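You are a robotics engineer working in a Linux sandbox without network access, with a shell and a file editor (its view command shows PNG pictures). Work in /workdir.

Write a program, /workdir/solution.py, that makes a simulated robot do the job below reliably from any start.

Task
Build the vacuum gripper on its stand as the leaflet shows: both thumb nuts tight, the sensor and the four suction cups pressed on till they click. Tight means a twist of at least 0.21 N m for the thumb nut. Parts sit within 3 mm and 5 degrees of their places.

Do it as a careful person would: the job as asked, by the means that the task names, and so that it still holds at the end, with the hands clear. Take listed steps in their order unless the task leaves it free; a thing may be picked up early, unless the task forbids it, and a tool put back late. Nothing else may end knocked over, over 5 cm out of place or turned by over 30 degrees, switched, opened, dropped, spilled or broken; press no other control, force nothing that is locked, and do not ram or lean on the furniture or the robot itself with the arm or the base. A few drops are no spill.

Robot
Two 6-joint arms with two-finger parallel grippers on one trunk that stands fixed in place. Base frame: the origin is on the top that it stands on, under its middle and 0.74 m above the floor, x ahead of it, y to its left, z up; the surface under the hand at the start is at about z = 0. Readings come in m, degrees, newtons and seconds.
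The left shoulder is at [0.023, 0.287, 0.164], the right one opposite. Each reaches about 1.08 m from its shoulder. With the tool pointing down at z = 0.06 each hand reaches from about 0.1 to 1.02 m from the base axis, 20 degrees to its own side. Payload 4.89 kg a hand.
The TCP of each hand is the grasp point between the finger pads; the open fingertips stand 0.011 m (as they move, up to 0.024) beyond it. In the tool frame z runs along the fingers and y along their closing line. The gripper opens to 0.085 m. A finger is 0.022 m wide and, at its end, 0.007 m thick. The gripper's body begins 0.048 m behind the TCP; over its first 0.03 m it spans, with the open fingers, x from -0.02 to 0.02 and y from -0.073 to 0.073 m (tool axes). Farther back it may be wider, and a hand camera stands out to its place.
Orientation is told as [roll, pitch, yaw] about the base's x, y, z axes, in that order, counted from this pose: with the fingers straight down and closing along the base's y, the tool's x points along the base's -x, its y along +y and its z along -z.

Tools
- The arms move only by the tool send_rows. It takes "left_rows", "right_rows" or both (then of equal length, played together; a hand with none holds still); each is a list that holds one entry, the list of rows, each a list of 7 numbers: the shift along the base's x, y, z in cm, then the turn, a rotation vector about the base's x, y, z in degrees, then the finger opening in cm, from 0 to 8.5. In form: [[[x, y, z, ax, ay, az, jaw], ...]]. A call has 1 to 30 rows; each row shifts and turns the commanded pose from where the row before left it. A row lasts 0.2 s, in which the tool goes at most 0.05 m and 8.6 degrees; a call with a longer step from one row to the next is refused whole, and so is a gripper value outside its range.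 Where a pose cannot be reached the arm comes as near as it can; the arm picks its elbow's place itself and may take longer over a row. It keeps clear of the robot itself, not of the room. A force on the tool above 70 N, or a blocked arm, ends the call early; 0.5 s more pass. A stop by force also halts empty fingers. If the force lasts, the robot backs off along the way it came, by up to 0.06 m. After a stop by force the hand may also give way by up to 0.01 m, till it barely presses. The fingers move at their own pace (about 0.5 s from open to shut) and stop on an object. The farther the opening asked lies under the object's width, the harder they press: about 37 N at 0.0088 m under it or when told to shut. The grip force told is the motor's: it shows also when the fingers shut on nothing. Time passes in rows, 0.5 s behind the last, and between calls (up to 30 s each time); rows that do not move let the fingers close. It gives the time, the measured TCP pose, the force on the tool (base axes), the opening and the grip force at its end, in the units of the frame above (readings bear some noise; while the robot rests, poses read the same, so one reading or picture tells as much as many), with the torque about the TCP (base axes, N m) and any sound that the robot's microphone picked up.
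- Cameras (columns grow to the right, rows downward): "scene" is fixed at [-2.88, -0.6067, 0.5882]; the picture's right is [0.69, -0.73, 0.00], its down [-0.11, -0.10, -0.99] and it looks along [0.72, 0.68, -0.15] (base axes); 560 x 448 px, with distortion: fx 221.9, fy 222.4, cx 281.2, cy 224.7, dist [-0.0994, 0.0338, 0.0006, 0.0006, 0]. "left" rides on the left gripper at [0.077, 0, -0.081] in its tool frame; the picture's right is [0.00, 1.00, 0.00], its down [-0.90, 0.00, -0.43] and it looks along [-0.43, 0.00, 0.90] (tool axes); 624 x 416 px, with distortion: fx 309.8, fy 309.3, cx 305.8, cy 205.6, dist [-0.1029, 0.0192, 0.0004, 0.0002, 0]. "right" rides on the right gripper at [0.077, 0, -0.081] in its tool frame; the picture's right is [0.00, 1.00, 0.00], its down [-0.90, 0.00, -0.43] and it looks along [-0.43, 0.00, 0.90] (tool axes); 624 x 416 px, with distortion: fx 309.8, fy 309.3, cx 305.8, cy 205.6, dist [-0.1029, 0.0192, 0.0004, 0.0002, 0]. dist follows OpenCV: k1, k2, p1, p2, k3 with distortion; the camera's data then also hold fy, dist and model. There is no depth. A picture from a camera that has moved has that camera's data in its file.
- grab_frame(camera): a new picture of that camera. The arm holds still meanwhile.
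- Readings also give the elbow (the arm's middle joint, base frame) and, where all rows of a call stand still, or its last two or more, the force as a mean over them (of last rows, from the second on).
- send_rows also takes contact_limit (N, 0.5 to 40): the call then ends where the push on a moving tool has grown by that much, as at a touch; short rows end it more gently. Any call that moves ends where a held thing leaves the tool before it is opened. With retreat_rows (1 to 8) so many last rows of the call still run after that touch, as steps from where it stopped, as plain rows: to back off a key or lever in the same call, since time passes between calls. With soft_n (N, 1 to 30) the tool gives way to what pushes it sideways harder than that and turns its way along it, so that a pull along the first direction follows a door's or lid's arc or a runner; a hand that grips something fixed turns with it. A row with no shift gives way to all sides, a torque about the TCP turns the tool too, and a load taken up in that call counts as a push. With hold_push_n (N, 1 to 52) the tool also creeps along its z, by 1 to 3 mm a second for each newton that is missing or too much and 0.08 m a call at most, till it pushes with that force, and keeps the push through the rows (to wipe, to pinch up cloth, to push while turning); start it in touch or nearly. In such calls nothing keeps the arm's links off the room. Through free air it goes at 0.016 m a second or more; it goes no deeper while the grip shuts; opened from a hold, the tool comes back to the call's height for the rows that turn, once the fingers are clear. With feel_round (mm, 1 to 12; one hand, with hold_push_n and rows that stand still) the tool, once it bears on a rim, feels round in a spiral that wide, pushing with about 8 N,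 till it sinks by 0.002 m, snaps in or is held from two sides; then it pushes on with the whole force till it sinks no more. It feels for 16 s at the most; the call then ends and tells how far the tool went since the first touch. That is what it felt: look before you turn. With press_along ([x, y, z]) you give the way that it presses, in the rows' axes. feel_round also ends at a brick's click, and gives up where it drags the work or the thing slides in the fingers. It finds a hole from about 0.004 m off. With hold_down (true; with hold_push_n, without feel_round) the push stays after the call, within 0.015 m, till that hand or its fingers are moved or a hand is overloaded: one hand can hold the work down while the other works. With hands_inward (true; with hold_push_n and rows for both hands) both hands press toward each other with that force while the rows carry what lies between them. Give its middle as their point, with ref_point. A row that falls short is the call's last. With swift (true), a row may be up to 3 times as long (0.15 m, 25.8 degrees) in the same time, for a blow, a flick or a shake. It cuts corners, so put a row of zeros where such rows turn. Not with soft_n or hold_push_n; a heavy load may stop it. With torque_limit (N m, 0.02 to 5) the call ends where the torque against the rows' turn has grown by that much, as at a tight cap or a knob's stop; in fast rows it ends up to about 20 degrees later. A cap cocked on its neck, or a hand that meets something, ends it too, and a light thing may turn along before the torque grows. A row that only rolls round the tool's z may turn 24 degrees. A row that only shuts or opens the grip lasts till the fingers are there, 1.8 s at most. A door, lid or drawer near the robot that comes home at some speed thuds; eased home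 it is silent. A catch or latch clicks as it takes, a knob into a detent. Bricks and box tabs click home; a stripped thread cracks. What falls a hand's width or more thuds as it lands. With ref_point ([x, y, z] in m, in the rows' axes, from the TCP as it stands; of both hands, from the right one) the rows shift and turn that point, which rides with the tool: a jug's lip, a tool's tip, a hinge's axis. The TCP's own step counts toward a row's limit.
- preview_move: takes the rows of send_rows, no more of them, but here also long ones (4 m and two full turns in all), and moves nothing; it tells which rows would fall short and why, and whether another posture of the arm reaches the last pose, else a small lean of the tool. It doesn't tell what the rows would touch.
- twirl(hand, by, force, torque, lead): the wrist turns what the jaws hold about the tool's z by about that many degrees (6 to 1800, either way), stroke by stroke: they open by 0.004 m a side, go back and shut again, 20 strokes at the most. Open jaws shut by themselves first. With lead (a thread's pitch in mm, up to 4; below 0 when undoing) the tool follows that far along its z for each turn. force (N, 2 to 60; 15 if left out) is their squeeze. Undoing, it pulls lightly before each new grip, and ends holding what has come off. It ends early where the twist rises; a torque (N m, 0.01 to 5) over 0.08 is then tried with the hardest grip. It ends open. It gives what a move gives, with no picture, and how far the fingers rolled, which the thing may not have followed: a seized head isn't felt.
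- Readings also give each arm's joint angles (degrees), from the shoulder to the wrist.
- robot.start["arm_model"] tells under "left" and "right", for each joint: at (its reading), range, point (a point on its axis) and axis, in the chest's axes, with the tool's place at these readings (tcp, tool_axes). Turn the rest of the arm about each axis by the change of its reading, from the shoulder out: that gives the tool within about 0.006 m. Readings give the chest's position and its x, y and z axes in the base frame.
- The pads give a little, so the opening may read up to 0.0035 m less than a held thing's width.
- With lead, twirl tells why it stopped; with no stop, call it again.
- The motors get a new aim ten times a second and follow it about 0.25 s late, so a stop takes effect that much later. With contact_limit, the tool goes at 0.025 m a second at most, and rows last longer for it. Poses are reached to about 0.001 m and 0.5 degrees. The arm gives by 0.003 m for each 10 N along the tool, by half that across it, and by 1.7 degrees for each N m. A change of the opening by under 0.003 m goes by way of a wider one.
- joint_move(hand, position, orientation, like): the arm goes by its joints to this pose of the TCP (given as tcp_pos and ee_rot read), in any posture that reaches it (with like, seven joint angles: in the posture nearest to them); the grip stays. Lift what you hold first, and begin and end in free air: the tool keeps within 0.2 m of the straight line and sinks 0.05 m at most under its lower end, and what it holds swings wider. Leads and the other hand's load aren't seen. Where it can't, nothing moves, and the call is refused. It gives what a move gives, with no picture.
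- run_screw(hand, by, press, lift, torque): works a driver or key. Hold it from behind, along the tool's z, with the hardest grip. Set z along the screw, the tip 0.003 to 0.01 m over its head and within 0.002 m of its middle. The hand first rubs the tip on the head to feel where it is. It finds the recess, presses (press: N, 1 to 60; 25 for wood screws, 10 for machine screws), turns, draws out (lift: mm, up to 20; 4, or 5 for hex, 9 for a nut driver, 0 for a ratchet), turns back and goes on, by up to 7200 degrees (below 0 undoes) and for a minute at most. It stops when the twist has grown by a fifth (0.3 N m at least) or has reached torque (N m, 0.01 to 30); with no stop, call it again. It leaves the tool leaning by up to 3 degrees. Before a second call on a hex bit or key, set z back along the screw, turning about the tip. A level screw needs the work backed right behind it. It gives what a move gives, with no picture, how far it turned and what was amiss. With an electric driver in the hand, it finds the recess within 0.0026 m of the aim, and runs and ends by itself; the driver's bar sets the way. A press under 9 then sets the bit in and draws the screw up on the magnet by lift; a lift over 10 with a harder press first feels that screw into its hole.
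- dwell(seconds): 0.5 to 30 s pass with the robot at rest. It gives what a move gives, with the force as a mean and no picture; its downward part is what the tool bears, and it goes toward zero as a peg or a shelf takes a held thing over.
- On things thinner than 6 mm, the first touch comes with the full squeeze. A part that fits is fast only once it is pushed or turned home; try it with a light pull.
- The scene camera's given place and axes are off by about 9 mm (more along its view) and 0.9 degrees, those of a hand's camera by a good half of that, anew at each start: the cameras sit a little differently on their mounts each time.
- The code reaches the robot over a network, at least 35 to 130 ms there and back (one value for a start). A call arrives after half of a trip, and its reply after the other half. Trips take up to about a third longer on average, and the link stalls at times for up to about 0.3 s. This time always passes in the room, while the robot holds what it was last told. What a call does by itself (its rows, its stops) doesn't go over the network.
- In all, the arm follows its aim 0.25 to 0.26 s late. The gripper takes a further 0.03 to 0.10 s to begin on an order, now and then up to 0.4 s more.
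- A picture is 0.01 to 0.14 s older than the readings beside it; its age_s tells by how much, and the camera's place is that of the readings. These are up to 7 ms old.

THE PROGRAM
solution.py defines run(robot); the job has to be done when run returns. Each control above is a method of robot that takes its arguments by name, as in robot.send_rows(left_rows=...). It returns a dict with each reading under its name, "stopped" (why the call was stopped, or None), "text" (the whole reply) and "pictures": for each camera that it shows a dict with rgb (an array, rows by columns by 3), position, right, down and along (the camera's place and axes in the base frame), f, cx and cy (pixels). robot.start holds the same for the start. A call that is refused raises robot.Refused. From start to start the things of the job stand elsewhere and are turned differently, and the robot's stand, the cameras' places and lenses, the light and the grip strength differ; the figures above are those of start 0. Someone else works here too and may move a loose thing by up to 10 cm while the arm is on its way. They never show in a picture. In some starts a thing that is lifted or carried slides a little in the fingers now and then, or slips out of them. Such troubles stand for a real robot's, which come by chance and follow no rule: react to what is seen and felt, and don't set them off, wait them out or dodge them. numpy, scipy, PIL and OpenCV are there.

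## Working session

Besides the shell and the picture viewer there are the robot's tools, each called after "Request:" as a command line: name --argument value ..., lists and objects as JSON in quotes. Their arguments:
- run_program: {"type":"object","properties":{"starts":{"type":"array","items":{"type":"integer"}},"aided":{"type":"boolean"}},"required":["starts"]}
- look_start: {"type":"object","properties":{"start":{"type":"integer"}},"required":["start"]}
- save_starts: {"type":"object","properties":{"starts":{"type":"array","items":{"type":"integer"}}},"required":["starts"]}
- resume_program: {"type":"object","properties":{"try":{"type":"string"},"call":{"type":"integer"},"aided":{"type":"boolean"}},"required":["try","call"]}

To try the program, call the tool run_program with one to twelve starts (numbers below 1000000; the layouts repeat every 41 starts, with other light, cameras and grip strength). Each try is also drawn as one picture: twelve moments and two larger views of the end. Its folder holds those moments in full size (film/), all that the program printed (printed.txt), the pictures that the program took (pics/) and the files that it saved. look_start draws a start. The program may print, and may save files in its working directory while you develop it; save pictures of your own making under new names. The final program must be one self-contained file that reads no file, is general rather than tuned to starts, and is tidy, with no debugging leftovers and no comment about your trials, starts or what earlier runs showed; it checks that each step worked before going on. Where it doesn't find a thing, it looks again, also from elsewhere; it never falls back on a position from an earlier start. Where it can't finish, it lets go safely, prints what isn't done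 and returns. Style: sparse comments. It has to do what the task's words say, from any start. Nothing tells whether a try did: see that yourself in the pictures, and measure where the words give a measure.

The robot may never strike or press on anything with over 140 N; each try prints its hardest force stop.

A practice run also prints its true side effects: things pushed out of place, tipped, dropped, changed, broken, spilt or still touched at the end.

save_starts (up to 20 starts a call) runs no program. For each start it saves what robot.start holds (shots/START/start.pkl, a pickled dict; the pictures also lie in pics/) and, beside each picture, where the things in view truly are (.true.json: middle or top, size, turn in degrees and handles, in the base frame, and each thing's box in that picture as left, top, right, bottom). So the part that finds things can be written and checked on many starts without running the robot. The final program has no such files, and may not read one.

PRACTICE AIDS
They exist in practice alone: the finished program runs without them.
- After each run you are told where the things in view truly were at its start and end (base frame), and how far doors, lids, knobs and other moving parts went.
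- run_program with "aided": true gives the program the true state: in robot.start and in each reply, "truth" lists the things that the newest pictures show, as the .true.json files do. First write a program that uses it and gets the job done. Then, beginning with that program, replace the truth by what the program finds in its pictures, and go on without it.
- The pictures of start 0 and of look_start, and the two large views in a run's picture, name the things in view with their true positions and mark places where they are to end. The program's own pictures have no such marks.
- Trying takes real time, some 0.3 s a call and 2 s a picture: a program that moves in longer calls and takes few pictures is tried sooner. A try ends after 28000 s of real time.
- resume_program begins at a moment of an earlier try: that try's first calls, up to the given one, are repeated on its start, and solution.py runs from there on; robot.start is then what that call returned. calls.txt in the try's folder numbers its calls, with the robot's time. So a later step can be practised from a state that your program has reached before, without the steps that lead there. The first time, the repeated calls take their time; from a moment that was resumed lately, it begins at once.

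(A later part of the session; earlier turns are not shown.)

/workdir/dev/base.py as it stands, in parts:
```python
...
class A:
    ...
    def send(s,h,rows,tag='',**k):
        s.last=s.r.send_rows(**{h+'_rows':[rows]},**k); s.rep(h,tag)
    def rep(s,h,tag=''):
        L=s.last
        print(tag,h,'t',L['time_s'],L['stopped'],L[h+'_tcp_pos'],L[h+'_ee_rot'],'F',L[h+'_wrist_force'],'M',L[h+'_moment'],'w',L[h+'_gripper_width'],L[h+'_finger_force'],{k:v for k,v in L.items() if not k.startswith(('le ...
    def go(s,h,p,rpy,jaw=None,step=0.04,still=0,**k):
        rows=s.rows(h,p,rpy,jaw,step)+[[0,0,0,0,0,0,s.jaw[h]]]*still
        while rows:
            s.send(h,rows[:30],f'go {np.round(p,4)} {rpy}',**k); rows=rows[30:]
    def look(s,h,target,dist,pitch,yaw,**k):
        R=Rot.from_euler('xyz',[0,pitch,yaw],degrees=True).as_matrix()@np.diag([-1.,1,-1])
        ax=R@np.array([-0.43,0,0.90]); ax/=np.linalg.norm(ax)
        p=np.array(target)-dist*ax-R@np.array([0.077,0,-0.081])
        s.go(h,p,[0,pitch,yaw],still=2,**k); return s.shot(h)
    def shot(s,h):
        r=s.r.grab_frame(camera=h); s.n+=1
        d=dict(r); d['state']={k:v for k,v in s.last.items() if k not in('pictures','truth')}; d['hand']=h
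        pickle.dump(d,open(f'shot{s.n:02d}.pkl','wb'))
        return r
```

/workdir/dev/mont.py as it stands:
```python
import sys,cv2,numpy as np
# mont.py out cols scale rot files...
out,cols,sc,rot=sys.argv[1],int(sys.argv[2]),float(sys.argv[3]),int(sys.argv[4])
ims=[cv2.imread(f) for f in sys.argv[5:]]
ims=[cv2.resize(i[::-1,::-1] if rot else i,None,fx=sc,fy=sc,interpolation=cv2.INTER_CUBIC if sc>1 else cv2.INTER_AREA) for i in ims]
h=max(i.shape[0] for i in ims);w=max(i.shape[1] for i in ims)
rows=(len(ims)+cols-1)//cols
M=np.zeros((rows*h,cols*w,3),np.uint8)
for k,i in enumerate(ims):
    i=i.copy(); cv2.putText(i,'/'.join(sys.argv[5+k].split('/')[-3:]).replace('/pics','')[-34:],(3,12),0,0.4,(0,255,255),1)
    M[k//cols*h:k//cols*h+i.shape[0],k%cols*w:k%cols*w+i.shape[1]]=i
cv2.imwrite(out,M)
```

View /workdir/pics/a.png

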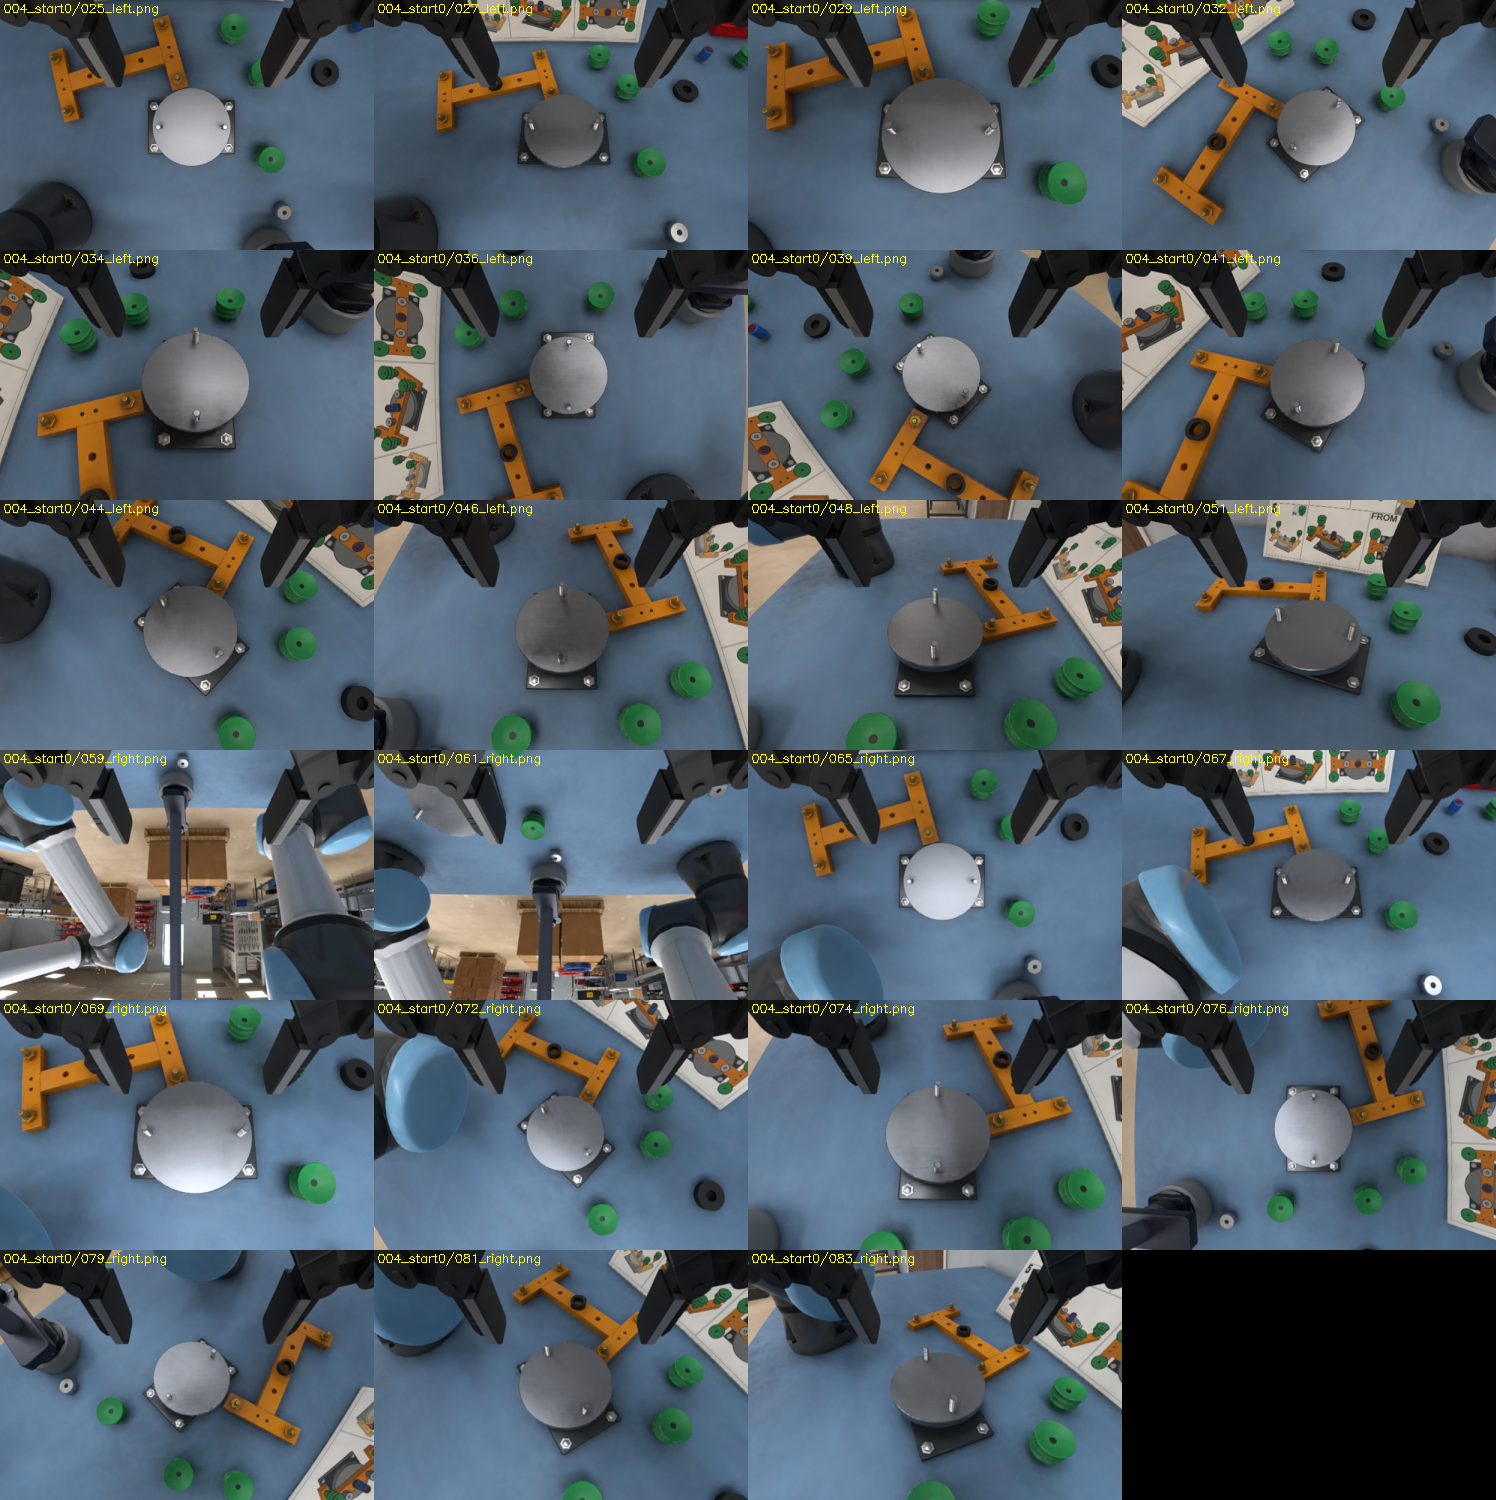

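```bash
cd /workdir; P=runs/004_start0/pics; python3 - <<'E'
import cv2,numpy as np
P='/workdir/runs/004_start0/pics/'
def c(f,x,y,w,h,s):
    i=cv2.imread(P+f)[::-1,::-1][y:y+h,x:x+w]; return cv2.resize(i,None,fx=s,fy=s,interpolation=cv2.INTER_CUBIC)
a=np.hstack([c('051_left.png',110,90,330,240,2),c('051_left.png',380,80,165,120,4)])
b=np.hstack([c('069_right.png',0,0,330,240,2),c('069_right.png',200,120,330,240,2)])
cv2.imwrite('/workdir/pics/a.png',np.vstack([a,b]))
E
```

```text
(no output)
```

View /workdir/pics/a.png

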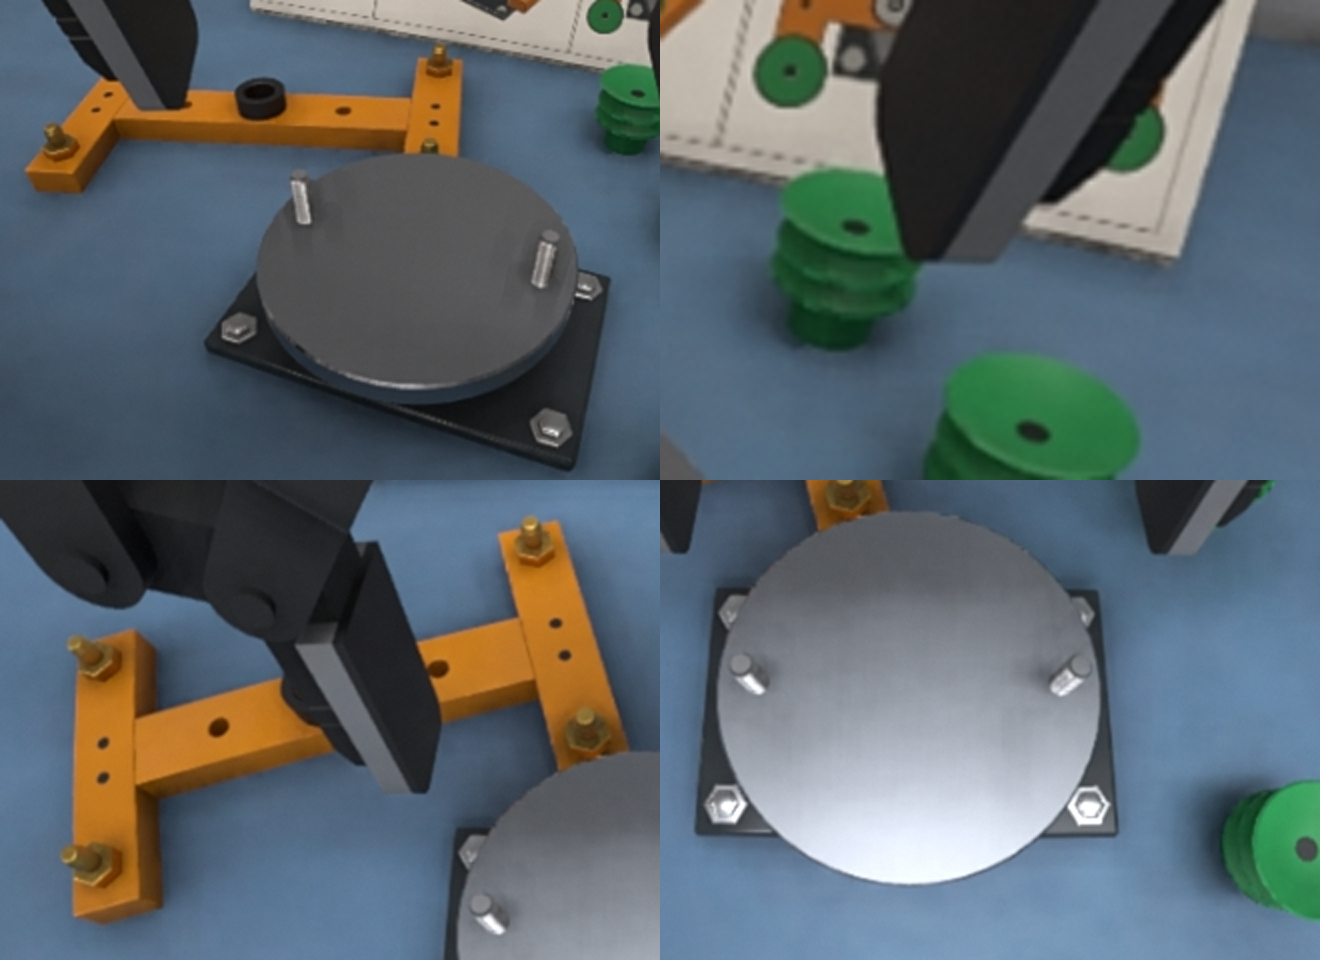

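```bash
cd /workdir; cat > dev/vis.py <<'E'
import numpy as np, cv2, pickle, glob
from scipy.spatial.transform import Rotation as Rot
from scipy.optimize import least_squares
np.set_printoptions(precision=4,suppress=True,linewidth=200)
class V:
    def __init__(s,pic,hand,name=''):
        s.rgb=pic['rgb']; s.hand=hand; s.name=name
        R=np.array([pic['right'],pic['down'],pic['along']]).T
        u,_,vt=np.linalg.svd(R); s.R0=u@vt; s.p0=np.array(pic['position'])
        s.K=np.array([[pic['f'],0,pic['cx']],[0,pic['fy'],pic['cy']],[0,0,1]]); s.d=np.array(pic['dist'])
    def pose(s,c):
        return s.p0+s.R0@c[:3], s.R0@Rot.from_rotvec(c[3:6]).as_matrix()
    def proj(s,X,c=np.zeros(6)):
        p,R=s.pose(c); Y=(np.atleast_2d(X)-p)@R
        x=Y[:,0]/Y[:,2]; y=Y[:,1]/Y[:,2]; r2=x*x+y*y; k1,k2,p1,p2,k3=s.d
        g=1+k1*r2+k2*r2*r2
        xd=x*g+2*p1*x*y+p2*(r2+2*x*x); yd=y*g+p1*(r2+2*y*y)+2*p2*x*y
        K=s.K
        if len(c)>6: return np.c_[K[0,0]*(1+c[6])*xd+K[0,2]+c[7],K[1,1]*(1+c[6])*yd+K[1,2]+c[8]]
        return np.c_[K[0,0]*xd+K[0,2],K[1,1]*yd+K[1,2]]
    def plane(s,uv,z,c=np.zeros(6)):
        p,R=s.pose(c)
        n=cv2.undistortPointsIter(np.array(uv,float).reshape(-1,1,2),s.K,s.d,None,None,(3,30,1e-9)).reshape(-1,2)
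        d=np.c_[n,np.ones(len(n))]@R.T
        return p+d*((z-p[2])/d[:,2])[:,None]
def load(run):
    out=[]
    for f in sorted(glob.glob(f'/workdir/runs/{run}/shot*.pkl')):
        d=pickle.load(open(f,'rb')); h=d['hand']; v=V(d['pictures'][h],h,f.split('/')[-1]); v.truth=d.get('truth'); v.state=d.get('state'); out.append(v)
    return out
E
cat > dev/ba1.py <<'E'
from vis import *
vs=load('004_start0')
def dots(v,kind):
    im=v.rgb.astype(np.float32); r,g,b=im[...,0],im[...,1],im[...,2]
    ch=g-np.maximum(r,b) if kind=='g' else r-b
    m=(ch>(20 if kind=='g' else 70)).astype(np.uint8)
    n,lab,st,ce=cv2.connectedComponentsWithStats(1-m,connectivity=4)
    out=[]
    for i in range(1,n):
        if 4<st[i,4]<400:
            x,y,w,h,_=st[i]; 
            if x<4 or y<4 or x+w>619 or y+h>411: continue
            sl=np.s_[y-3:y+h+3,x-3:x+w+3]; mm=cv2.dilate((lab[sl]==i).astype(np.uint8),np.ones((5,5)))
            C=(g if kind=='g' else r)[sl]; bg=np.median(C[mm==0]); lo=np.percentile(C[lab[sl]==i],30)
            W=np.clip((bg-C)/(bg-lo)*1.3-0.15,0,1)*mm
            yy,xx=np.mgrid[sl]; out.append([(W*xx).sum()/W.sum(),(W*yy).sum()/W.sum(),W.sum()])
    return np.array(out).reshape(-1,3)
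yaw=np.radians(106); Rz=np.array([[np.cos(yaw),-np.sin(yaw)],[np.sin(yaw),np.cos(yaw)]])
P=[[*(np.array([.353,.29])+Rz@q),0.016] for q in ([.05,0],[-.05,0],[.105,.008],[.105,-.008],[-.105,.008],[-.105,-.008])]
P+=[[.339,.027,.036],[.417,.077,.036],[.19,.014,.036],[.442,-.288,.036]]
P=np.array(P); cal={'left':np.zeros(9),'right':np.zeros(9)}
D=[(dots(v,'o'),dots(v,'g')) for v in vs]
for it,(thr,intr) in enumerate([(12,0),(6,0),(3,0),(1.5,0),(1.5,0),(1.5,1)]):
    obs=[]
    for k,v in enumerate(vs):
        uv=v.proj(P,cal[v.hand])
        for j in range(len(P)):
            if it==0 and 2<=j<6: continue
            d=D[k][0 if j<6 else 1]
            if len(d):
                e=np.linalg.norm(d[:,:2]-uv[j],axis=1)
                if e.min()<thr: obs.append((k,j,*d[e.argmin(),:2]))
    def res(x):
        c={'left':x[:9]*np.r_[[1]*6,[intr]*3],'right':x[9:18]*np.r_[[1]*6,[intr]*3]}; Q=x[18:].reshape(-1,3)
        return np.concatenate([vs[k].proj(Q[j],c[vs[k].hand])[0]-(u,w) for k,j,u,w in obs]+[(Q-P).ravel()*0.1,x[:18]*1e-3])
    r=least_squares(res,np.r_[cal['left'],cal['right'],P.ravel()],loss='soft_l1',f_scale=0.3,x_scale='jac')
    cal={'left':r.x[:9],'right':r.x[9:18]}; P=r.x[18:].reshape(-1,3); e=r.fun[:2*len(obs)].reshape(-1,2)
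    print(len(obs),'rms',e.std(),'med',np.median(abs(e)),cal)
    if it==4:
        pickle.dump(cal,open('cal0.pkl','wb')); print(P); print((P[:6,:2]-P[:2,:2].mean(0))@Rz)
        for k,v in enumerate(vs):
            m=np.array([o[0]==k for o in obs]); 
            if m.any(): print(v.name,v.hand,m.sum(),e[m].mean(0),e[m].std(0))
print(P)
E
cd dev; python3 ba1.py
```

```text
88 rms 0.1926254746131637 med 0.09885528968417212 {'left': array([ 0.0016,  0.0002,  0.0039,  0.011 ,  0.0003, -0.0009, -0.    ,  0.    ,  0.    ]), 'right': array([ 0.0038,  0.0019,  0.0004, -0.003 ,  0.005 ,  0.0012,  0.    , -0.    , -0.    ])}
138 rms 0.1820339559855871 med 0.12034892690294896 {'left': array([ 0.0014,  0.0002,  0.004 ,  0.0109,  0.001 , -0.0017, -0.    , -0.    ,  0.    ]), 'right': array([ 0.0037,  0.0016,  0.0007, -0.0037,  0.005 ,  0.0002, -0.    , -0.    , -0.    ])}
138 rms 0.1820339559855871 med 0.12034892690294896 {'left': array([ 0.0014,  0.0002,  0.004 ,  0.0109,  0.001 , -0.0017, -0.    , -0.    ,  0.    ]), 'right': array([ 0.0037,  0.0016,  0.0007, -0.0037,  0.005 ,  0.0002, -0.    , -0.    , -0.    ])}
138 rms 0.1820339559855871 med 0.12034892690294896 {'left': array([ 0.0014,  0.0002,  0.004 ,  0.0109,  0.001 , -0.0017, -0.    , -0.    ,  0.    ]), 'right': array([ 0.0037,  0.0016,  0.0007, -0.0037,  0.005 ,  0.0002, -0.    , -0.    , -0.    ])}
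138 rms 0.1820339559855871 med 0.12034892690294896 {'left': array([ 0.0014,  0.0002,  0.004 ,  0.0109,  0.001 , -0.0017, -0.    , -0.    ,  0.    ]), 'right': array([ 0.0037,  0.0016,  0.0007, -0.0037,  0.005 ,  0.0002, -0.    , -0.    , -0.    ])}
[[ 0.3392  0.3384  0.0153]
 [ 0.366   0.2418  0.0155]
 [ 0.3159  0.389   0.0159]
 [ 0.3334  0.394   0.0156]
 [ 0.3723  0.1863  0.0158]
 [ 0.3896  0.1912  0.0158]
 [ 0.3388  0.0274  0.0349]
 [ 0.4168  0.0772  0.0349]
 [ 0.1898  0.0147  0.0345]
 [ 0.442  -0.288   0.036 ]]
[[ 0.0501 -0.0005]
 [-0.0501  0.0005]
 [ 0.1052  0.008 ]
 [ 0.1052 -0.0102]
 [-0.1052  0.0097]
 [-0.1053 -0.0083]]
shot01.pkl left 8 [ 0.1559 -0.143 ] [0.1955 0.0416]
shot02.pkl left 7 [-0.1049  0.2108] [0.1236 0.0948]
shot03.pkl left 8 [-0.111   0.0814] [0.0815 0.0671]
shot04.pkl left 9 [-0.021  -0.0576] [0.1008 0.0828]
shot05.pkl left 6 [-0.0278 -0.2161] [0.0636 0.0441]
shot06.pkl left 7 [-0.2392 -0.0671] [0.1111 0.0659]
shot07.pkl left 6 [-0.0159 -0.1894] [0.0863 0.1541]
shot08.pkl left 6 [0.186 0.058] [0.2308 0.1003]
shot09.pkl left 9 [0.2425 0.1998] [0.0932 0.0642]
shot10.pkl left 7 [-0.1303 -0.029 ] [0.0762 0.0664]
shot11.pkl left 6 [0.0167 0.0421] [0.0544 0.0512]
shot12.pkl left 3 [0.1573 0.1096] [0.0908 0.0806]
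shot14.pkl right 1 [-0.1469  0.2759] [0. 0.]
shot15.pkl right 8 [-0.073   0.1593] [0.1189 0.1145]
shot16.pkl right 5 [-0.1065  0.0464] [0.1283 0.1157]
shot17.pkl right 7 [-0.3034 -0.0055] [0.196 0.187]
shot18.pkl right 7 [-0.0091  0.1585] [0.1695 0.1021]
shot19.pkl right 5 [-0.1053 -0.2589] [0.1333 0.0579]
shot20.pkl right 7 [ 0.2082 -0.1258] [0.0947 0.0365]
shot21.pkl right 8 [0.2421 0.0646] [0.0421 0.0657]
shot22.pkl right 6 [ 0.1369 -0.0575] [0.0749 0.0988]
shot23.pkl right 2 [-0.0109 -0.158 ] [0.0289 0.0693]
138 rms 0.16179050282946428 med 0.10538399308410362 {'left': array([ 0.0017, -0.0001,  0.0045,  0.0123,  0.0002, -0.0009, -0.0013,  0.0205, -0.691 ]), 'right': array([ 0.0032,  0.0012,  0.0003, -0.0022,  0.0027,  0.0014,  0.0021, -1.2396, -0.9537])}
[[ 0.3393  0.3382  0.0153]
 [ 0.366   0.2416  0.0155]
 [ 0.3162  0.3889  0.0156]
 [ 0.3336  0.3938  0.0155]
 [ 0.3723  0.1862  0.0157]
 [ 0.3896  0.191   0.0158]
 [ 0.3387  0.0273  0.0348]
 [ 0.4168  0.077   0.0348]
 [ 0.1896  0.0148  0.0344]
 [ 0.442  -0.288   0.036 ]]
```

```bash
cd /workdir/dev; cat > edge.py <<'E'
from vis import *
from scipy.ndimage import map_coordinates
def circ(c,r,n=60,a0=0,a1=2*np.pi):
    a=np.linspace(a0,a1,n,endpoint=False); d=np.c_[np.cos(a),np.sin(a),0*a]
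    return np.array(c)+r*d, np.c_[-np.sin(a),np.cos(a),0*a]
def seg(a,b,n=12):
    a,b=np.array(a,float),np.array(b,float); t=np.linspace(.1,.9,n)[:,None]
    return a+(b-a)*t, np.tile((b-a)/np.linalg.norm(b-a),(n,1))
def cat(l): return np.vstack([x[0] for x in l]),np.vstack([x[1] for x in l])
def search(v,cal,X,T,rng,chan=None,minc=6):
    uv=v.proj(X,cal); t=v.proj(X+T*1e-4,cal)-uv; t/=np.linalg.norm(t,axis=1)[:,None]; n=np.c_[t[:,1],-t[:,0]]
    s=np.arange(-rng-1,rng+1.01,0.25); im=v.rgb.astype(np.float32)
    if chan is not None: im=(im@np.array(chan,np.float32))[...,None]
    prof=0
    for k in(-1,0,1):
        q=uv[:,None]+s[None,:,None]*n[:,None]+k*t[:,None]
        prof=prof+np.stack([map_coordinates(im[...,c],[q[...,1],q[...,0]],order=1,mode='nearest') for c in range(im.shape[2])],-1)/3
    g=np.linalg.norm(prof[:,6:]-prof[:,:-6],axis=2); ss=s[3:-3]
    i=g[:,1:-1].argmax(1)+1; ar=np.arange(len(i)); a,b,c=g[ar,i-1],g[ar,i],g[ar,i+1]
    off=ss[i]+0.25*0.5*(a-c)/np.minimum(a-2*b+c,-1e-6)
    ok=(b>minc)&(b>=a)&(b>=c)&(uv[:,0]>3)&(uv[:,0]<620)&(uv[:,1]>3)&(uv[:,1]<412)
    fing=(uv[:,1]>255)&(abs(uv[:,0]-306)>95); ok&=~fing
    return uv+off[:,None]*n,n,ok
def fit(vs,cal,model,x0,rngs=(6,3,1.5,1.5),chan=None,fs=0.3):
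    x=np.array(x0,float)
    for rng in rngs:
        ms=[search(v,cal[v.hand],*model(x,v),rng,chan) for v in vs]
        def res(x): return np.concatenate([(((v.proj(model(x,v)[0],cal[v.hand])-m[0])*m[1]).sum(1))[m[2]] for v,m in zip(vs,ms)])
        r=least_squares(res,x,loss='cauchy',f_scale=max(fs,rng/5),x_scale=1e-3); x=r.x
    print('n',len(r.fun),'med',np.median(abs(r.fun)).round(3),x)
    return x
def overlay(v,cal,X,centre,half=40,sc=6):
    c=v.proj(centre,cal[v.hand])[0]
    M=np.array([[sc,0,-sc*(c[0]-half)],[0,sc,-sc*(c[1]-half)]]); im=cv2.warpAffine(v.rgb[...,::-1].copy(),M,(int(2*half*sc),)*2,flags=cv2.INTER_CUBIC)
    for q in v.proj(X,cal[v.hand]): cv2.circle(im,tuple(np.round(M@[*q,1]).astype(int).tolist()),1,(255,0,255),-1)
    return im[::-1,::-1]
def cyl(v,cal,c,r,z0,z1,n=6):
    p=v.pose(cal[v.hand])[0]; d=np.array(c[:2])-p[:2]; L=np.linalg.norm(d); d/=L; w=np.array([-d[1],d[0]])
    out=[]
    for s in(-1,1):
        q=np.array(c[:2])+r*(s*w*np.sqrt(max(1-(r/L)**2,0))-d*r/L); out.append(seg([*q,z0],[*q,z1],n))
    return cat(out)
E
cat > m1.py <<'E'
from edge import *
vs=load('004_start0'); cal=pickle.load(open('cal0.pkl','rb')); cal={k:v[:6] for k,v in cal.items()}
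use=[v for i,v in enumerate(vs) if i not in(12,13)]
def tri(obs):
    r=least_squares(lambda X:np.concatenate([vs[k].proj(X,cal[vs[k].hand])[0]-(623-u,415-w) for k,u,w in obs]),[.25,.15,.05]); print(r.x,r.fun)
tri([(11,110+300/2,90+177/2),(16,200+(742-660)/2,120+(662-480)/2)])
tri([(11,110+549/2,90+237/2),(16,200+(1079-660)/2,120+(663-480)/2)])
tri([(11,110+306/2,90+219/2),(16,200+(756-660)/2,120+(685-480)/2)])
tri([(11,110+238/2,90+326/2),(16,200+(725-660)/2,120+(804-480)/2)])
tri([(11,110+550/2,90+426/2),(16,200+(1089-660)/2,120+(804-480)/2)])
tri([(11,110+571/2,90+462/2),(16,200+(1117-660)/2,120+(829-480)/2)])
tri([(11,110+54/2,90+129/2),(16,(72)/2,(854-480)/2)])
tri([(11,110+440/2,90+48/2),(16,(531)/2,(523-480)/2)])
x=fit(use,cal,lambda x,v:circ(x[:3],x[3],80),[.25,.15,.05,.06],rngs=(12,8,4,2,1.5))
E
python3 m1.py
```

```text
[0.2462 0.2006 0.0666] [ 0.161  -0.0067 -0.107   0.0538]
[0.246  0.1004 0.0676] [ 0.07   -0.0235 -0.0532  0.0293]
[0.2444 0.2005 0.0452] [ 0.9331 -0.0444 -0.6513  0.3291]
[0.2068 0.2182 0.0092] [ 0.0521  0.0011 -0.0398  0.02  ]
[0.2071 0.0822 0.0086] [-0.11    0.0295  0.0987 -0.0528]
[0.1976 0.0711 0.0046] [-0.6129  0.1696  0.5692 -0.3033]
[0.2753 0.3785 0.0303] [ 0.9325  0.2867 -0.6065  0.2246]
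[0.4336 0.2027 0.0304] [-0.1016  0.0283  0.0637 -0.0366]
n 1642 med 0.283 [0.2454 0.1505 0.0451 0.0633]
```

```bash
cd /workdir/dev; cat > m2.py <<'E'
from edge import *
vs=load('004_start0'); cal=pickle.load(open('cal0.pkl','rb')); cal={k:v[:6] for k,v in cal.items()}
use=[v for i,v in enumerate(vs) if i not in(12,13)]
def rz(a): return Rot.from_rotvec([0,0,a]).as_matrix()
def far(x,v):
    p=v.pose(cal[v.hand])[0]; a=np.arctan2(x[1]-p[1],x[0]-p[0]); return circ(x[:3],x[3],60,a-1.7,a+1.7)
print('disc far'); x=fit(use,cal,far,[.2454,.1505,.045,.0633],rngs=(3,2,1.5))
print('studs')
for y in(.2005,.1005):
    s=fit(use,cal,lambda x,v:cyl(v,cal,x,x[2],.049,.064),[.246,y,.003],rngs=(2,1.5,1.5))
    s=fit(use,cal,lambda x,v:circ(x[:3],x[3],16),[.246,y,.067,.003],rngs=(2,1.5,1.5))
def plate(x,v):
    c=np.array([[1,1],[-1,1],[-1,-1],[1,-1]])*x[3:5]; c=np.c_[c,[0]*4]@rz(x[5]).T+x[:3]
    return cat([seg(c[i]*f+c[(i+d)%4]*(1-f),c[i],5) for i in range(4) for d,f in((1,.8),(-1,.8))])
print('plate'); fit(use,cal,plate,[.246,.15,.005,.048,.079,0],rngs=(3,2,1.5))
def frame(x,v):
    cx,cy,a,z,w,i,o,l=x; L=[]
    p=rz(a).T@(v.pose(cal[v.hand])[0]-[cx,cy,0])
    def add(A,B,nrm):
        vis=(p[:2]-A)@nrm>0; zz=0 if vis else z
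        L.append(seg([*A,zz],[*B,zz]))
    for s in(-1,1):
        add(np.array([-i,s*w]),np.array([i,s*w]),np.array([0,s]))
        add(np.array([s*o,-l]),np.array([s*o,l]),np.array([s,0]))
        for t in(-1,1):
            add(np.array([s*i,t*l]),np.array([s*o,t*l]),np.array([0,t]))
            add(np.array([s*i,t*(w+.01)]),np.array([s*i,t*l]),np.array([-s,0]))
    X,T=cat(L); return X@rz(a).T+[cx,cy,0],T@rz(a).T
print('frame'); f=fit(use,cal,frame,[.3526,.2901,np.radians(105.5),.016,.016,.09,.12,.07],rngs=(5,3,2,1.5),chan=[1,0,-1])
R=rz(f[2]); C=np.array([f[0],f[1],0])
print('holes')
for s in(-1,1):
    h=fit(use,cal,lambda x,v:circ(x[:3],x[3],16),[*(C+R@[s*.05,0,.016]),.004],rngs=(2,1.5,1.5)); print(R.T@(h[:3]-C))
print('socket')
def farc(x,v,w=1.5,o=0):
    p=v.pose(cal[v.hand])[0]; a=np.arctan2(x[1]-p[1],x[0]-p[0])+o; return circ(x[:3],x[3],30,a-w,a+w)
fit(use,cal,farc,[*(C+[0,0,.028]),.014],rngs=(4,2,1.5,1.5))
fit(use,cal,lambda x,v:farc(x,v,1.4,np.pi),[*(C+[0,0,.016]),.014],rngs=(4,2,1.5,1.5))
fit(use,cal,lambda x,v:circ(x[:3],x[3],30),[*(C+[0,0,.028]),.009],rngs=(2,1.5,1.5))
print('barbs')
for s in(-1,1):
  for t in(-1,1):
    h=fit(use,cal,lambda x,v:circ(x[:3],x[3],16),[*(C+R@[s*.105,t*.053,.033]),.003],rngs=(3,2,1.5,1.5)); print(R.T@(h[:3]-C))
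print('cups')
for c in ([.3388,.0274],[.4168,.0772],[.1898,.0147]):
    fit(use,cal,farc,[*c,.042,.022],rngs=(4,2,1.5,1.5),chan=[0,1,-1])
    fit(use,cal,lambda x,v:circ(x[:3],x[3],16),[*c,.035,.004],rngs=(2,1.5,1.5))
X=np.vstack([circ([.2457,.1505,.045],.0633)[0],*[circ([.246,y,z],.003,12)[0] for y in(.1005,.2005) for z in(.045,.067)]])
B=np.vstack([circ(C+R@[s*.105,t*.053,z],r,12)[0] for s in(-1,1) for t in(-1,1) for z,r in((.034,.003),(.016,.009))]+[frame(f,vs[2])[0]])
ims=[overlay(vs[k],cal,X,[.246,.2,.055],30,6) for k in(11,10,2,16)]+[overlay(vs[k],cal,B,C+R@[-.105,.053,.02],30,6) for k in(11,10,2,4)]
cv2.imwrite('../pics/a.png',np.vstack([np.hstack(ims[:4]),np.hstack(ims[4:])]))
E
python3 m2.py
```

```text
disc far
n 1242 med 0.252 [0.2454 0.1505 0.0455 0.0631]
studs
n 214 med 0.392 [0.2452 0.2002 0.0038]
n 308 med 0.212 [0.2452 0.2004 0.0698 0.0028]
n 193 med 0.4 [0.2459 0.1003 0.003 ]
n 310 med 0.214 [0.2452 0.1004 0.0695 0.0028]
plate
n 607 med 0.237 [0.246  0.1504 0.0053 0.0491 0.08   0.0001]
frame
n 1865 med 0.195 [0.3529 0.2903 1.842  0.0153 0.017  0.0905 0.12   0.0697]
holes
n 261 med 0.142 [0.3662 0.2419 0.0154 0.0046]
[-0.0502  0.0001  0.0154]
n 201 med 0.169 [0.3394 0.3384 0.0155 0.0046]
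[0.05   0.0001 0.0155]
socket
n 339 med 0.107 [0.353  0.29   0.0276 0.0147]
n 392 med 0.168 [0.3527 0.2898 0.0162 0.0149]
n 348 med 0.215 [0.3524 0.29   0.0269 0.0093]
barbs
n 264 med 0.236 [0.4312 0.2029 0.0328 0.0036]
[-0.1051 -0.0521  0.0328]
n 330 med 0.253 [0.3304 0.1748 0.0334 0.0034]
[-0.1052  0.0526  0.0334]
n 72 med 0.273 [0.3756 0.4069 0.0315 0.0038]
[ 0.1063 -0.0531  0.0315]
n 206 med 0.194 [0.2742 0.3775 0.0333 0.0036]
[0.1051 0.0525 0.0333]
cups
n 405 med 0.114 [0.3389 0.0275 0.0411 0.0227]
n 234 med 0.164 [0.3389 0.0274 0.035  0.004 ]
n 397 med 0.108 [0.4168 0.0772 0.0413 0.0226]
n 246 med 0.121 [0.417  0.0772 0.0349 0.0039]
n 483 med 0.176 [0.1898 0.015  0.0407 0.0227]
n 265 med 0.182 [0.1899 0.0147 0.0347 0.0041]
```

View /workdir/pics/a.png

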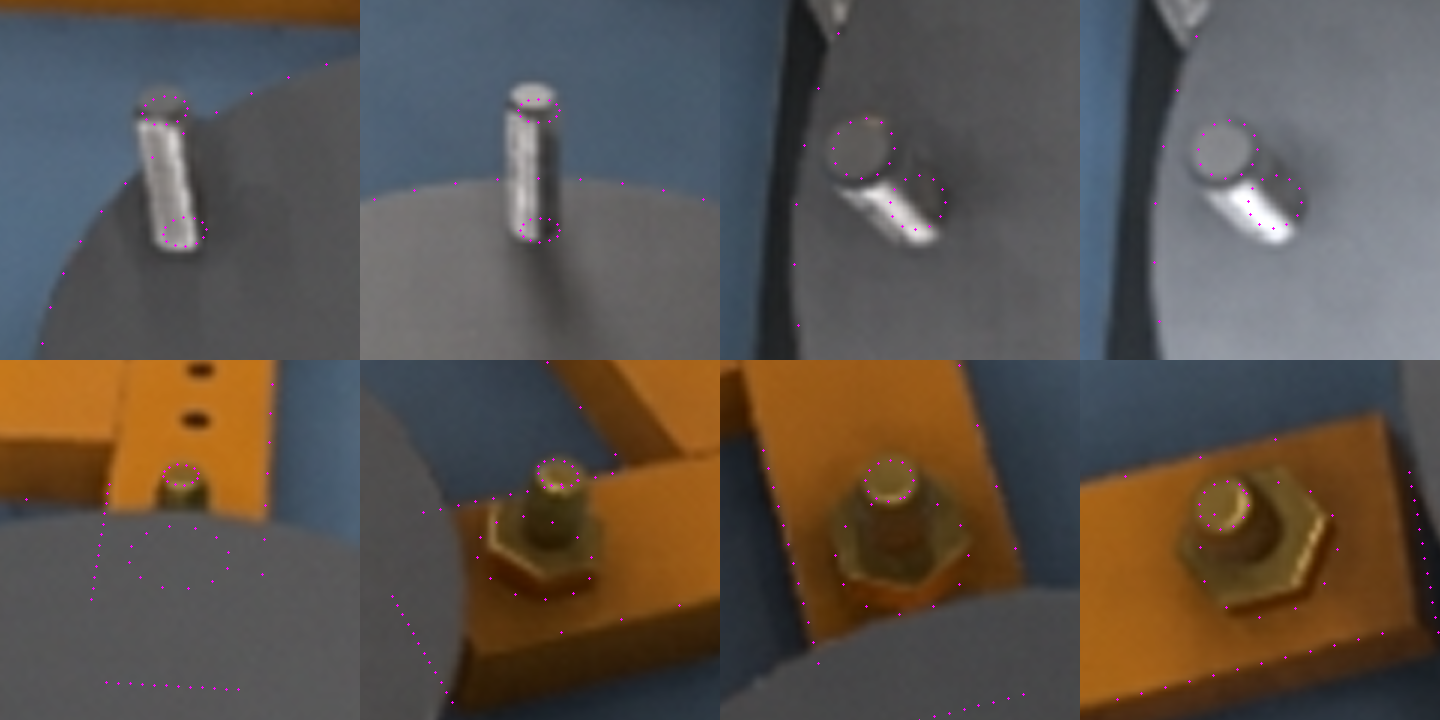

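```bash
cd /workdir; cat dev/base.py - > solution.py <<'E'
def fine(a,h,p,rpy,n=3,tol=0.0004):
    a.go(h,p,rpy,still=2)
    for i in range(n):
        if np.linalg.norm((a.pose(h)[0]-p)[:2])<tol: break
        a.go(h,p,rpy,still=2)
def run(robot):
    a=A(robot); h='left'
    a.go(h,[0.353,0.29,0.30],[0,0,0])
    a.go(h,[0.353,0.29,0.12],[0,0,-74.5],jaw=5.5,still=2); a.shot(h)
    fine(a,h,[0.3528,0.2901,0.05],[0,0,-74.5]); a.shot(h)
    fine(a,h,[0.3528,0.2901,0.027],[0,0,-74.5]); a.shot(h)
    a.jaw[h]=0; a.send(h,[[0,0,0,0,0,0,0]],'close'); a.shot(h)
    a.go(h,[0.3528,0.2901,0.12],[0,0,-74.5],still=3); a.shot(h)
    a.go(h,[0.2453,0.1504,0.12],[0,0,-90],still=3); a.shot(h)
    fine(a,h,[0.2453,0.1504,0.101],[0,0,-90]); a.shot(h)
    a.send(h,[[0,0,-0.2,0,0,0,0]]*17,'down',contact_limit=12); print(a.last['text']); a.shot(h)
    a.last=robot.dwell(seconds=0.5); a.rep(h,'dwell')
    a.jaw[h]=5.5; a.send(h,[[0,0,0,0,0,0,5.5]],'open'); a.shot(h)
    a.go(h,[0.2453,0.1504,0.2],[0,0,-90],still=2); r=a.shot(h); print(r['truth'])
    a.go(h,[0.3,0.45,0.25],[0,0,0])
    h='right'
    a.go(h,[0.35,-0.256,0.27],[0,0,0])
    N=[0.266,-0.309,0.01]
    a.go(h,[0.3,-0.2,0.2],[0,0,-60])
    for d,p,y in((0.16,0,-90),(0.16,-20,-90),(0.16,15,-120)): a.look(h,N,d,p,y)
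    S=[0.447,-0.182,0.02]
    a.go(h,[0.35,-0.18,0.2],[0,0,0])
    for d,p,y in((0.16,0,0),(0.17,-25,0),(0.16,15,40)): a.look(h,S,d,p,y)
    a.go(h,[0.35,-0.18,0.2],[0,0,0])
E
```

```text
(no output)
```

Request:
run_program --starts '[0]' --aided true

```text
start 0: the program ran to its end; ended at 58 s after 47 calls; force stops 0; side effects: none; picture: runs/005_start0/film.png
truly, at the start (base frame, m): gripper frame middle [0.353, 0.29, 0.017], turned 106.0 degrees; carton sensor middle [0.447, -0.182, 0.019], turned 107.0 degrees; suction cup middle [0.442, -0.288, 0.021], turned -164.0 degrees; suction cup middle [0.417, 0.077, 0.021], turned -119.0 degrees; leaflet middle [0.59, 0.177, 0.133], turned -90.0 degrees; parts bin middle [0.625, -0.31, 0.038], turned -92.0 degrees; parts bin middle [0.625, -0.45, 0.038], turned -87.0 degrees
truly, at the end (base frame, m): gripper frame middle [0.244, 0.149, 0.063], turned 90.0 degrees; thumb nut middle [0.086, -0.023, 0.01], turned 8.0 degrees; thumb nut middle [0.266, -0.309, 0.01], turned 3.0 degrees; carton sensor middle [0.447, -0.182, 0.019], turned 107.0 degrees; suction cup middle [0.442, -0.288, 0.021], turned -164.0 degrees; suction cup middle [0.339, 0.027, 0.021], turned -96.0 degrees; suction cup middle [0.417, 0.077, 0.021], turned -119.0 degrees; suction cup middle [0.19, 0.014, 0.021], turned -29.0 degrees; sensor rest middle [0.35, -0.11, 0.007], turned -90.0 degrees; parts bin middle [0.625, -0.31, 0.038], turned -92.0 degrees; leaflet middle [0.59, 0.177, 0.133], turned -90.0 degrees; parts bin middle [0.625, -0.45, 0.038], turned -87.0 degrees
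0.077, 0.021], 'size': [0.046, 0.046, 0.042], 'yaw': -119.0, 'tilt': 0, 'foot_top_z': [0.0, 0.042]}, {'name': 'suction cup', 'centre': [0.19, 0.014, 0.021], 'size': [0.046, 0.046, 0.042], 'yaw': -29.0, 'tilt': 0, 'foot_top_z': [0.0, 0.042]}, {'name': 'parts bin', 'centre': [0.625, -0.31, 0.038], 'size': [0.112, 0.17, 0.075], 'yaw': -92.0, 'tilt': 0, 'foot_top_z': [0.0, 0.075]}, {'name': 'parts bin', 'centre': [0.625, -0.45, 0.038], 'size': [0.112, 0.17, 0.075], 'yaw': -87.0, 'tilt': 0, 'foot_top_z': [0.0, 0.075]}, {'name': 'sensor rest', 'centre': [0.35, -0.11, 0.007], 'size': [0.052, 0.052, 0.013], 'yaw': -90.0, 'tilt': 0, 'foot_top_z': [0.0, 0.013]}, {'name': 'leaflet', 'centre': [0.59, 0.177, 0.133], 'size': [0.42, 0.193, 0.265], 'yaw': -90.0, 'tilt': 0, 'foot_top_z': [0.0, 0.265]}]
go [0.3  0.45 0.25] [0, 0, 0] left t 36.7 None [0.3001, 0.4504, 0.2497] [0.0, -0.3, 0.1] F [0.2, -0.6, 0.1] M [0.02, -0.02, 0.01] w 0.0554 0.0 {}
go [ 0.35  -0.256  0.27 ] [0, 0, 0] right t 38.7 None [0.3494, -0.2564, 0.2703] [0.0, -0.3, 0.0] F [-0.5, 0.3, -0.8] M [0.01, 0.0, 0.01] w 0.0854 0.1 {}
go [ 0.3 -0.2  0.2] [0, 0, -60] right t 40.9 None [0.3007, -0.199, 0.2] [0.0, 0.2, -60.3] F [0.1, -0.9, 0.2] M [0.01, 0.0, 0.0] w 0.0854 0.1 {}
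go [ 0.266  -0.317   0.0734] [0, 0, -90] right t 42.9 None [0.2647, -0.3173, 0.0719] [0.0, 0.1, -89.6] F [0.4, -0.6, 0.4] M [0.01, -0.01, 0.01] w 0.0854 0.0 {}
go [ 0.266  -0.2949  0.0723] [0, -20, -90] right t 44.5 None [0.266, -0.296, 0.0736] [0.1, -20.0, -90.4] F [0.2, 0.9, -0.1] M [0.02, -0.01, 0.01] w 0.0854 0.0 {}
go [ 0.2539 -0.3299  0.0691] [0, 15, -120] right t 46.2 None [0.2585, -0.3178, 0.0708] [2.3, 3.1, -109.3] F [-0.4, -0.4, -0.3] M [0.0, 0.03, 0.0] w 0.0854 0.1 {}
go [ 0.35 -0.18  0.2 ] [0, 0, 0] right t 49.6 None [0.3489, -0.1789, 0.1999] [-0.3, 0.0, -0.2] F [0.2, -0.3, 0.1] M [-0.03, 0.0, 0.02] w 0.0854 0.0 {}
go [ 0.455  -0.182   0.0834] [0, 0, 0] right t 51.4 None [0.455, -0.1825, 0.0817] [0.1, -0.1, 0.1] F [-0.5, 0.2, 0.8] M [0.03, 0.03, -0.02] w 0.0854 0.1 {}
go [ 0.4198 -0.182   0.0872] [0, -25, 0] right t 53.3 None [0.4209, -0.183, 0.0894] [0.0, -24.9, 0.0] F [-0.8, 0.2, -0.1] M [0.02, 0.01, 0.0] w 0.0854 0.0 {}
go [ 0.4655 -0.1665  0.0791] [0, 15, 40] right t 55.8 None [0.4657, -0.167, 0.0784] [0.1, 15.0, 40.2] F [-0.1, -0.5, -0.4] M [-0.02, 0.0, 0.01] w 0.0854 0.1 {}
go [ 0.35 -0.18  0.2 ] [0, 0, 0] right t 57.6 None [0.3497, -0.1794, 0.2] [0.1, -0.1, -0.2] F [-0.2, -0.6, -0.7] M [0.0, -0.01, -0.01] w 0.0854 0.0 {}
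```

```bash
cd /workdir; head -42 runs/005_start0/printed.txt | cut -c1-260 | grep -v "^right_\|^chest\|elbow"; P=runs/005_start0/pics; python3 dev/mont.py pics/a.png 4 0.62 1 $(ls $P/*.png | grep -v 000_)
```

```text
go [0.353 0.29  0.3  ] [0, 0, 0] left t 1.8 None [0.3532, 0.2902, 0.2984] [-0.2, -0.3, 0.0] F [-0.3, 0.1, 0.1] M [0.05, 0.0, 0.0] w 0.0852 0.0 {}
go [0.353 0.29  0.12 ] [0, 0, -74.5] left t 4.8 None [0.3526, 0.2889, 0.1213] [0.3, 0.3, -74.4] F [-0.1, 0.6, 0.2] M [0.02, 0.01, 0.01] w 0.0555 0.0 {}
go [0.3528 0.2901 0.05  ] [0, 0, -74.5] left t 6.2 None [0.3527, 0.2913, 0.0497] [-0.1, 0.0, -74.5] F [0.3, -0.1, 0.1] M [-0.02, 0.04, -0.01] w 0.0555 0.1 {}
go [0.3528 0.2901 0.05  ] [0, 0, -74.5] left t 7.6 None [0.3534, 0.2907, 0.0497] [-0.1, 0.0, -74.5] F [-0.1, -0.5, 0.4] M [0.03, 0.0, 0.01] w 0.0555 0.1 {}
go [0.3528 0.2901 0.05  ] [0, 0, -74.5] left t 9.0 None [0.3527, 0.29, 0.0509] [-0.1, 0.0, -74.5] F [0.1, -0.7, 0.5] M [0.01, 0.03, 0.0] w 0.0555 0.2 {}
go [0.3528 0.2901 0.027 ] [0, 0, -74.5] left t 10.4 None [0.3519, 0.2893, 0.0272] [-0.1, 0.0, -74.5] F [-0.8, -0.7, 1.3] M [-0.02, 0.01, 0.03] w 0.0555 0.0 {}
go [0.3528 0.2901 0.027 ] [0, 0, -74.5] left t 11.8 None [0.3534, 0.2906, 0.0271] [0.4, 0.2, -74.5] F [0.3, 0.2, 0.0] M [-0.01, 0.0, -0.02] w 0.0555 0.0 {}
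go [0.3528 0.2901 0.027 ] [0, 0, -74.5] left t 13.2 None [0.3535, 0.2893, 0.0272] [-0.1, 0.0, -74.5] F [0.3, -0.7, -0.5] M [-0.02, 0.04, 0.01] w 0.0555 0.0 {}
go [0.3528 0.2901 0.027 ] [0, 0, -74.5] left t 14.6 None [0.3529, 0.2899, 0.0271] [-0.1, 0.0, -74.5] F [-0.4, -0.1, -0.2] M [-0.01, 0.01, 0.03] w 0.0555 0.0 {}
close left t 15.7 None [0.3519, 0.2907, 0.0271] [0.0, -0.1, -74.5] F [-0.4, 0.0, 1.9] M [-0.24, -0.31, 0.15] w 0.034 36.4 {}
go [0.3528 0.2901 0.12  ] [0, 0, -74.5] left t 17.5 None [0.3532, 0.2893, 0.1194] [-0.1, 0.0, -74.6] F [0.3, -0.4, -4.4] M [-0.02, 0.03, -0.01] w 0.034 37.5 {}
go [0.2453 0.1504 0.12  ] [0, 0, -90] left t 19.8 None [0.2446, 0.1514, 0.1208] [0.2, -0.1, -90.2] F [0.0, -0.2, -6.2] M [-0.04, -0.02, -0.02] w 0.034 36.3 {}
go [0.2453 0.1504 0.101 ] [0, 0, -90] left t 21.2 None [0.2458, 0.1502, 0.1016] [0.1, 0.0, -89.7] F [0.1, -0.1, -4.7] M [0.02, 0.01, 0.01] w 0.034 37.1 {}
go [0.2453 0.1504 0.101 ] [0, 0, -90] left t 22.6 None [0.246, 0.1503, 0.1] [-0.1, -0.2, -90.0] F [0.4, -0.4, -5.5] M [0.0, 0.0, -0.02] w 0.034 36.4 {}
go [0.2453 0.1504 0.101 ] [0, 0, -90] left t 24.0 None [0.2457, 0.1505, 0.1013] [-0.1, -0.2, -90.0] F [0.1, -0.5, -5.3] M [0.02, 0.02, -0.02] w 0.034 37.4 {}
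go [0.2453 0.1504 0.101 ] [0, 0, -90] left t 25.4 None [0.2444, 0.1506, 0.1018] [0.2, 0.2, -90.0] F [0.3, -0.1, -5.2] M [-0.02, 0.0, -0.03] w 0.034 36.6 {}
down left t 29.5 stopped in row 17 (left hand): the force on the tool changed by as much as was asked; the commanded pose now lies on the row's line, as far along as the tool got [0.244, 0.1507, 0.0733] [0.2, 0.1, -90.1] F [0.0, -0.2, -5.3] M [0.03, 0.0, -0.01
time_s: 29.5
left_tcp_pos: [0.244, 0.1507, 0.0733]
left_ee_rot: [0.2, 0.1, -90.1]
left_wrist_force: [0.0, -0.2, -5.3]
left_moment: [0.03, 0.0, -0.01]
left_gripper_width: 0.034
left_finger_force: 36.0
left_joint angles: [31.6, -12.6, 0.0, 144.9, 132.4, 90.2, -58.5]
left joints allow a turn about the tool's z of: [110.0, -230.0]
stopped in row 17 (left hand): the force on the tool changed by as much as was asked; the commanded pose now lies on the row's line, as far along as the tool got
dwell left t 30.7 None [0.2441, 0.1507, 0.0734] [0.2, 0.2, -90.1] F [-0.5, 0.0, -4.8] M [0.02, 0.03, 0.01] w 0.034 37.1 {}
open left t 31.7 None [0.2443, 0.1505, 0.0735] [0.0, 0.3, -90.1] F [0.2, 0.1, -0.9] M [0.03, -0.01, 0.01] w 0.0554 0.0 {}
go [0.2453 0.1504 0.2   ] [0, 0, -90] left t 33.5 None [0.2455, 0.1499, 0.2004] [0.0, 0.3, -90.1] F [0.3, 0.7, 0.9] M [-0.05, 0.01, -0.02] w 0.0554 0.1 {}
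[{'name': 'gripper frame', 'centre': [0.244, 0.149, 0.063], 'size': [0.24, 0.14, 0.034], 'yaw': 90.0, 'tilt': 0, 'foot_top_z': [0.046, 0.08]}, {'name': 'thumb nut', 'centre': [0.086, -0.023, 0.01], 'size': [0.03, 0.03, 0.019], 'yaw': 8.0, 'tilt': 0, 'foot_top_
```

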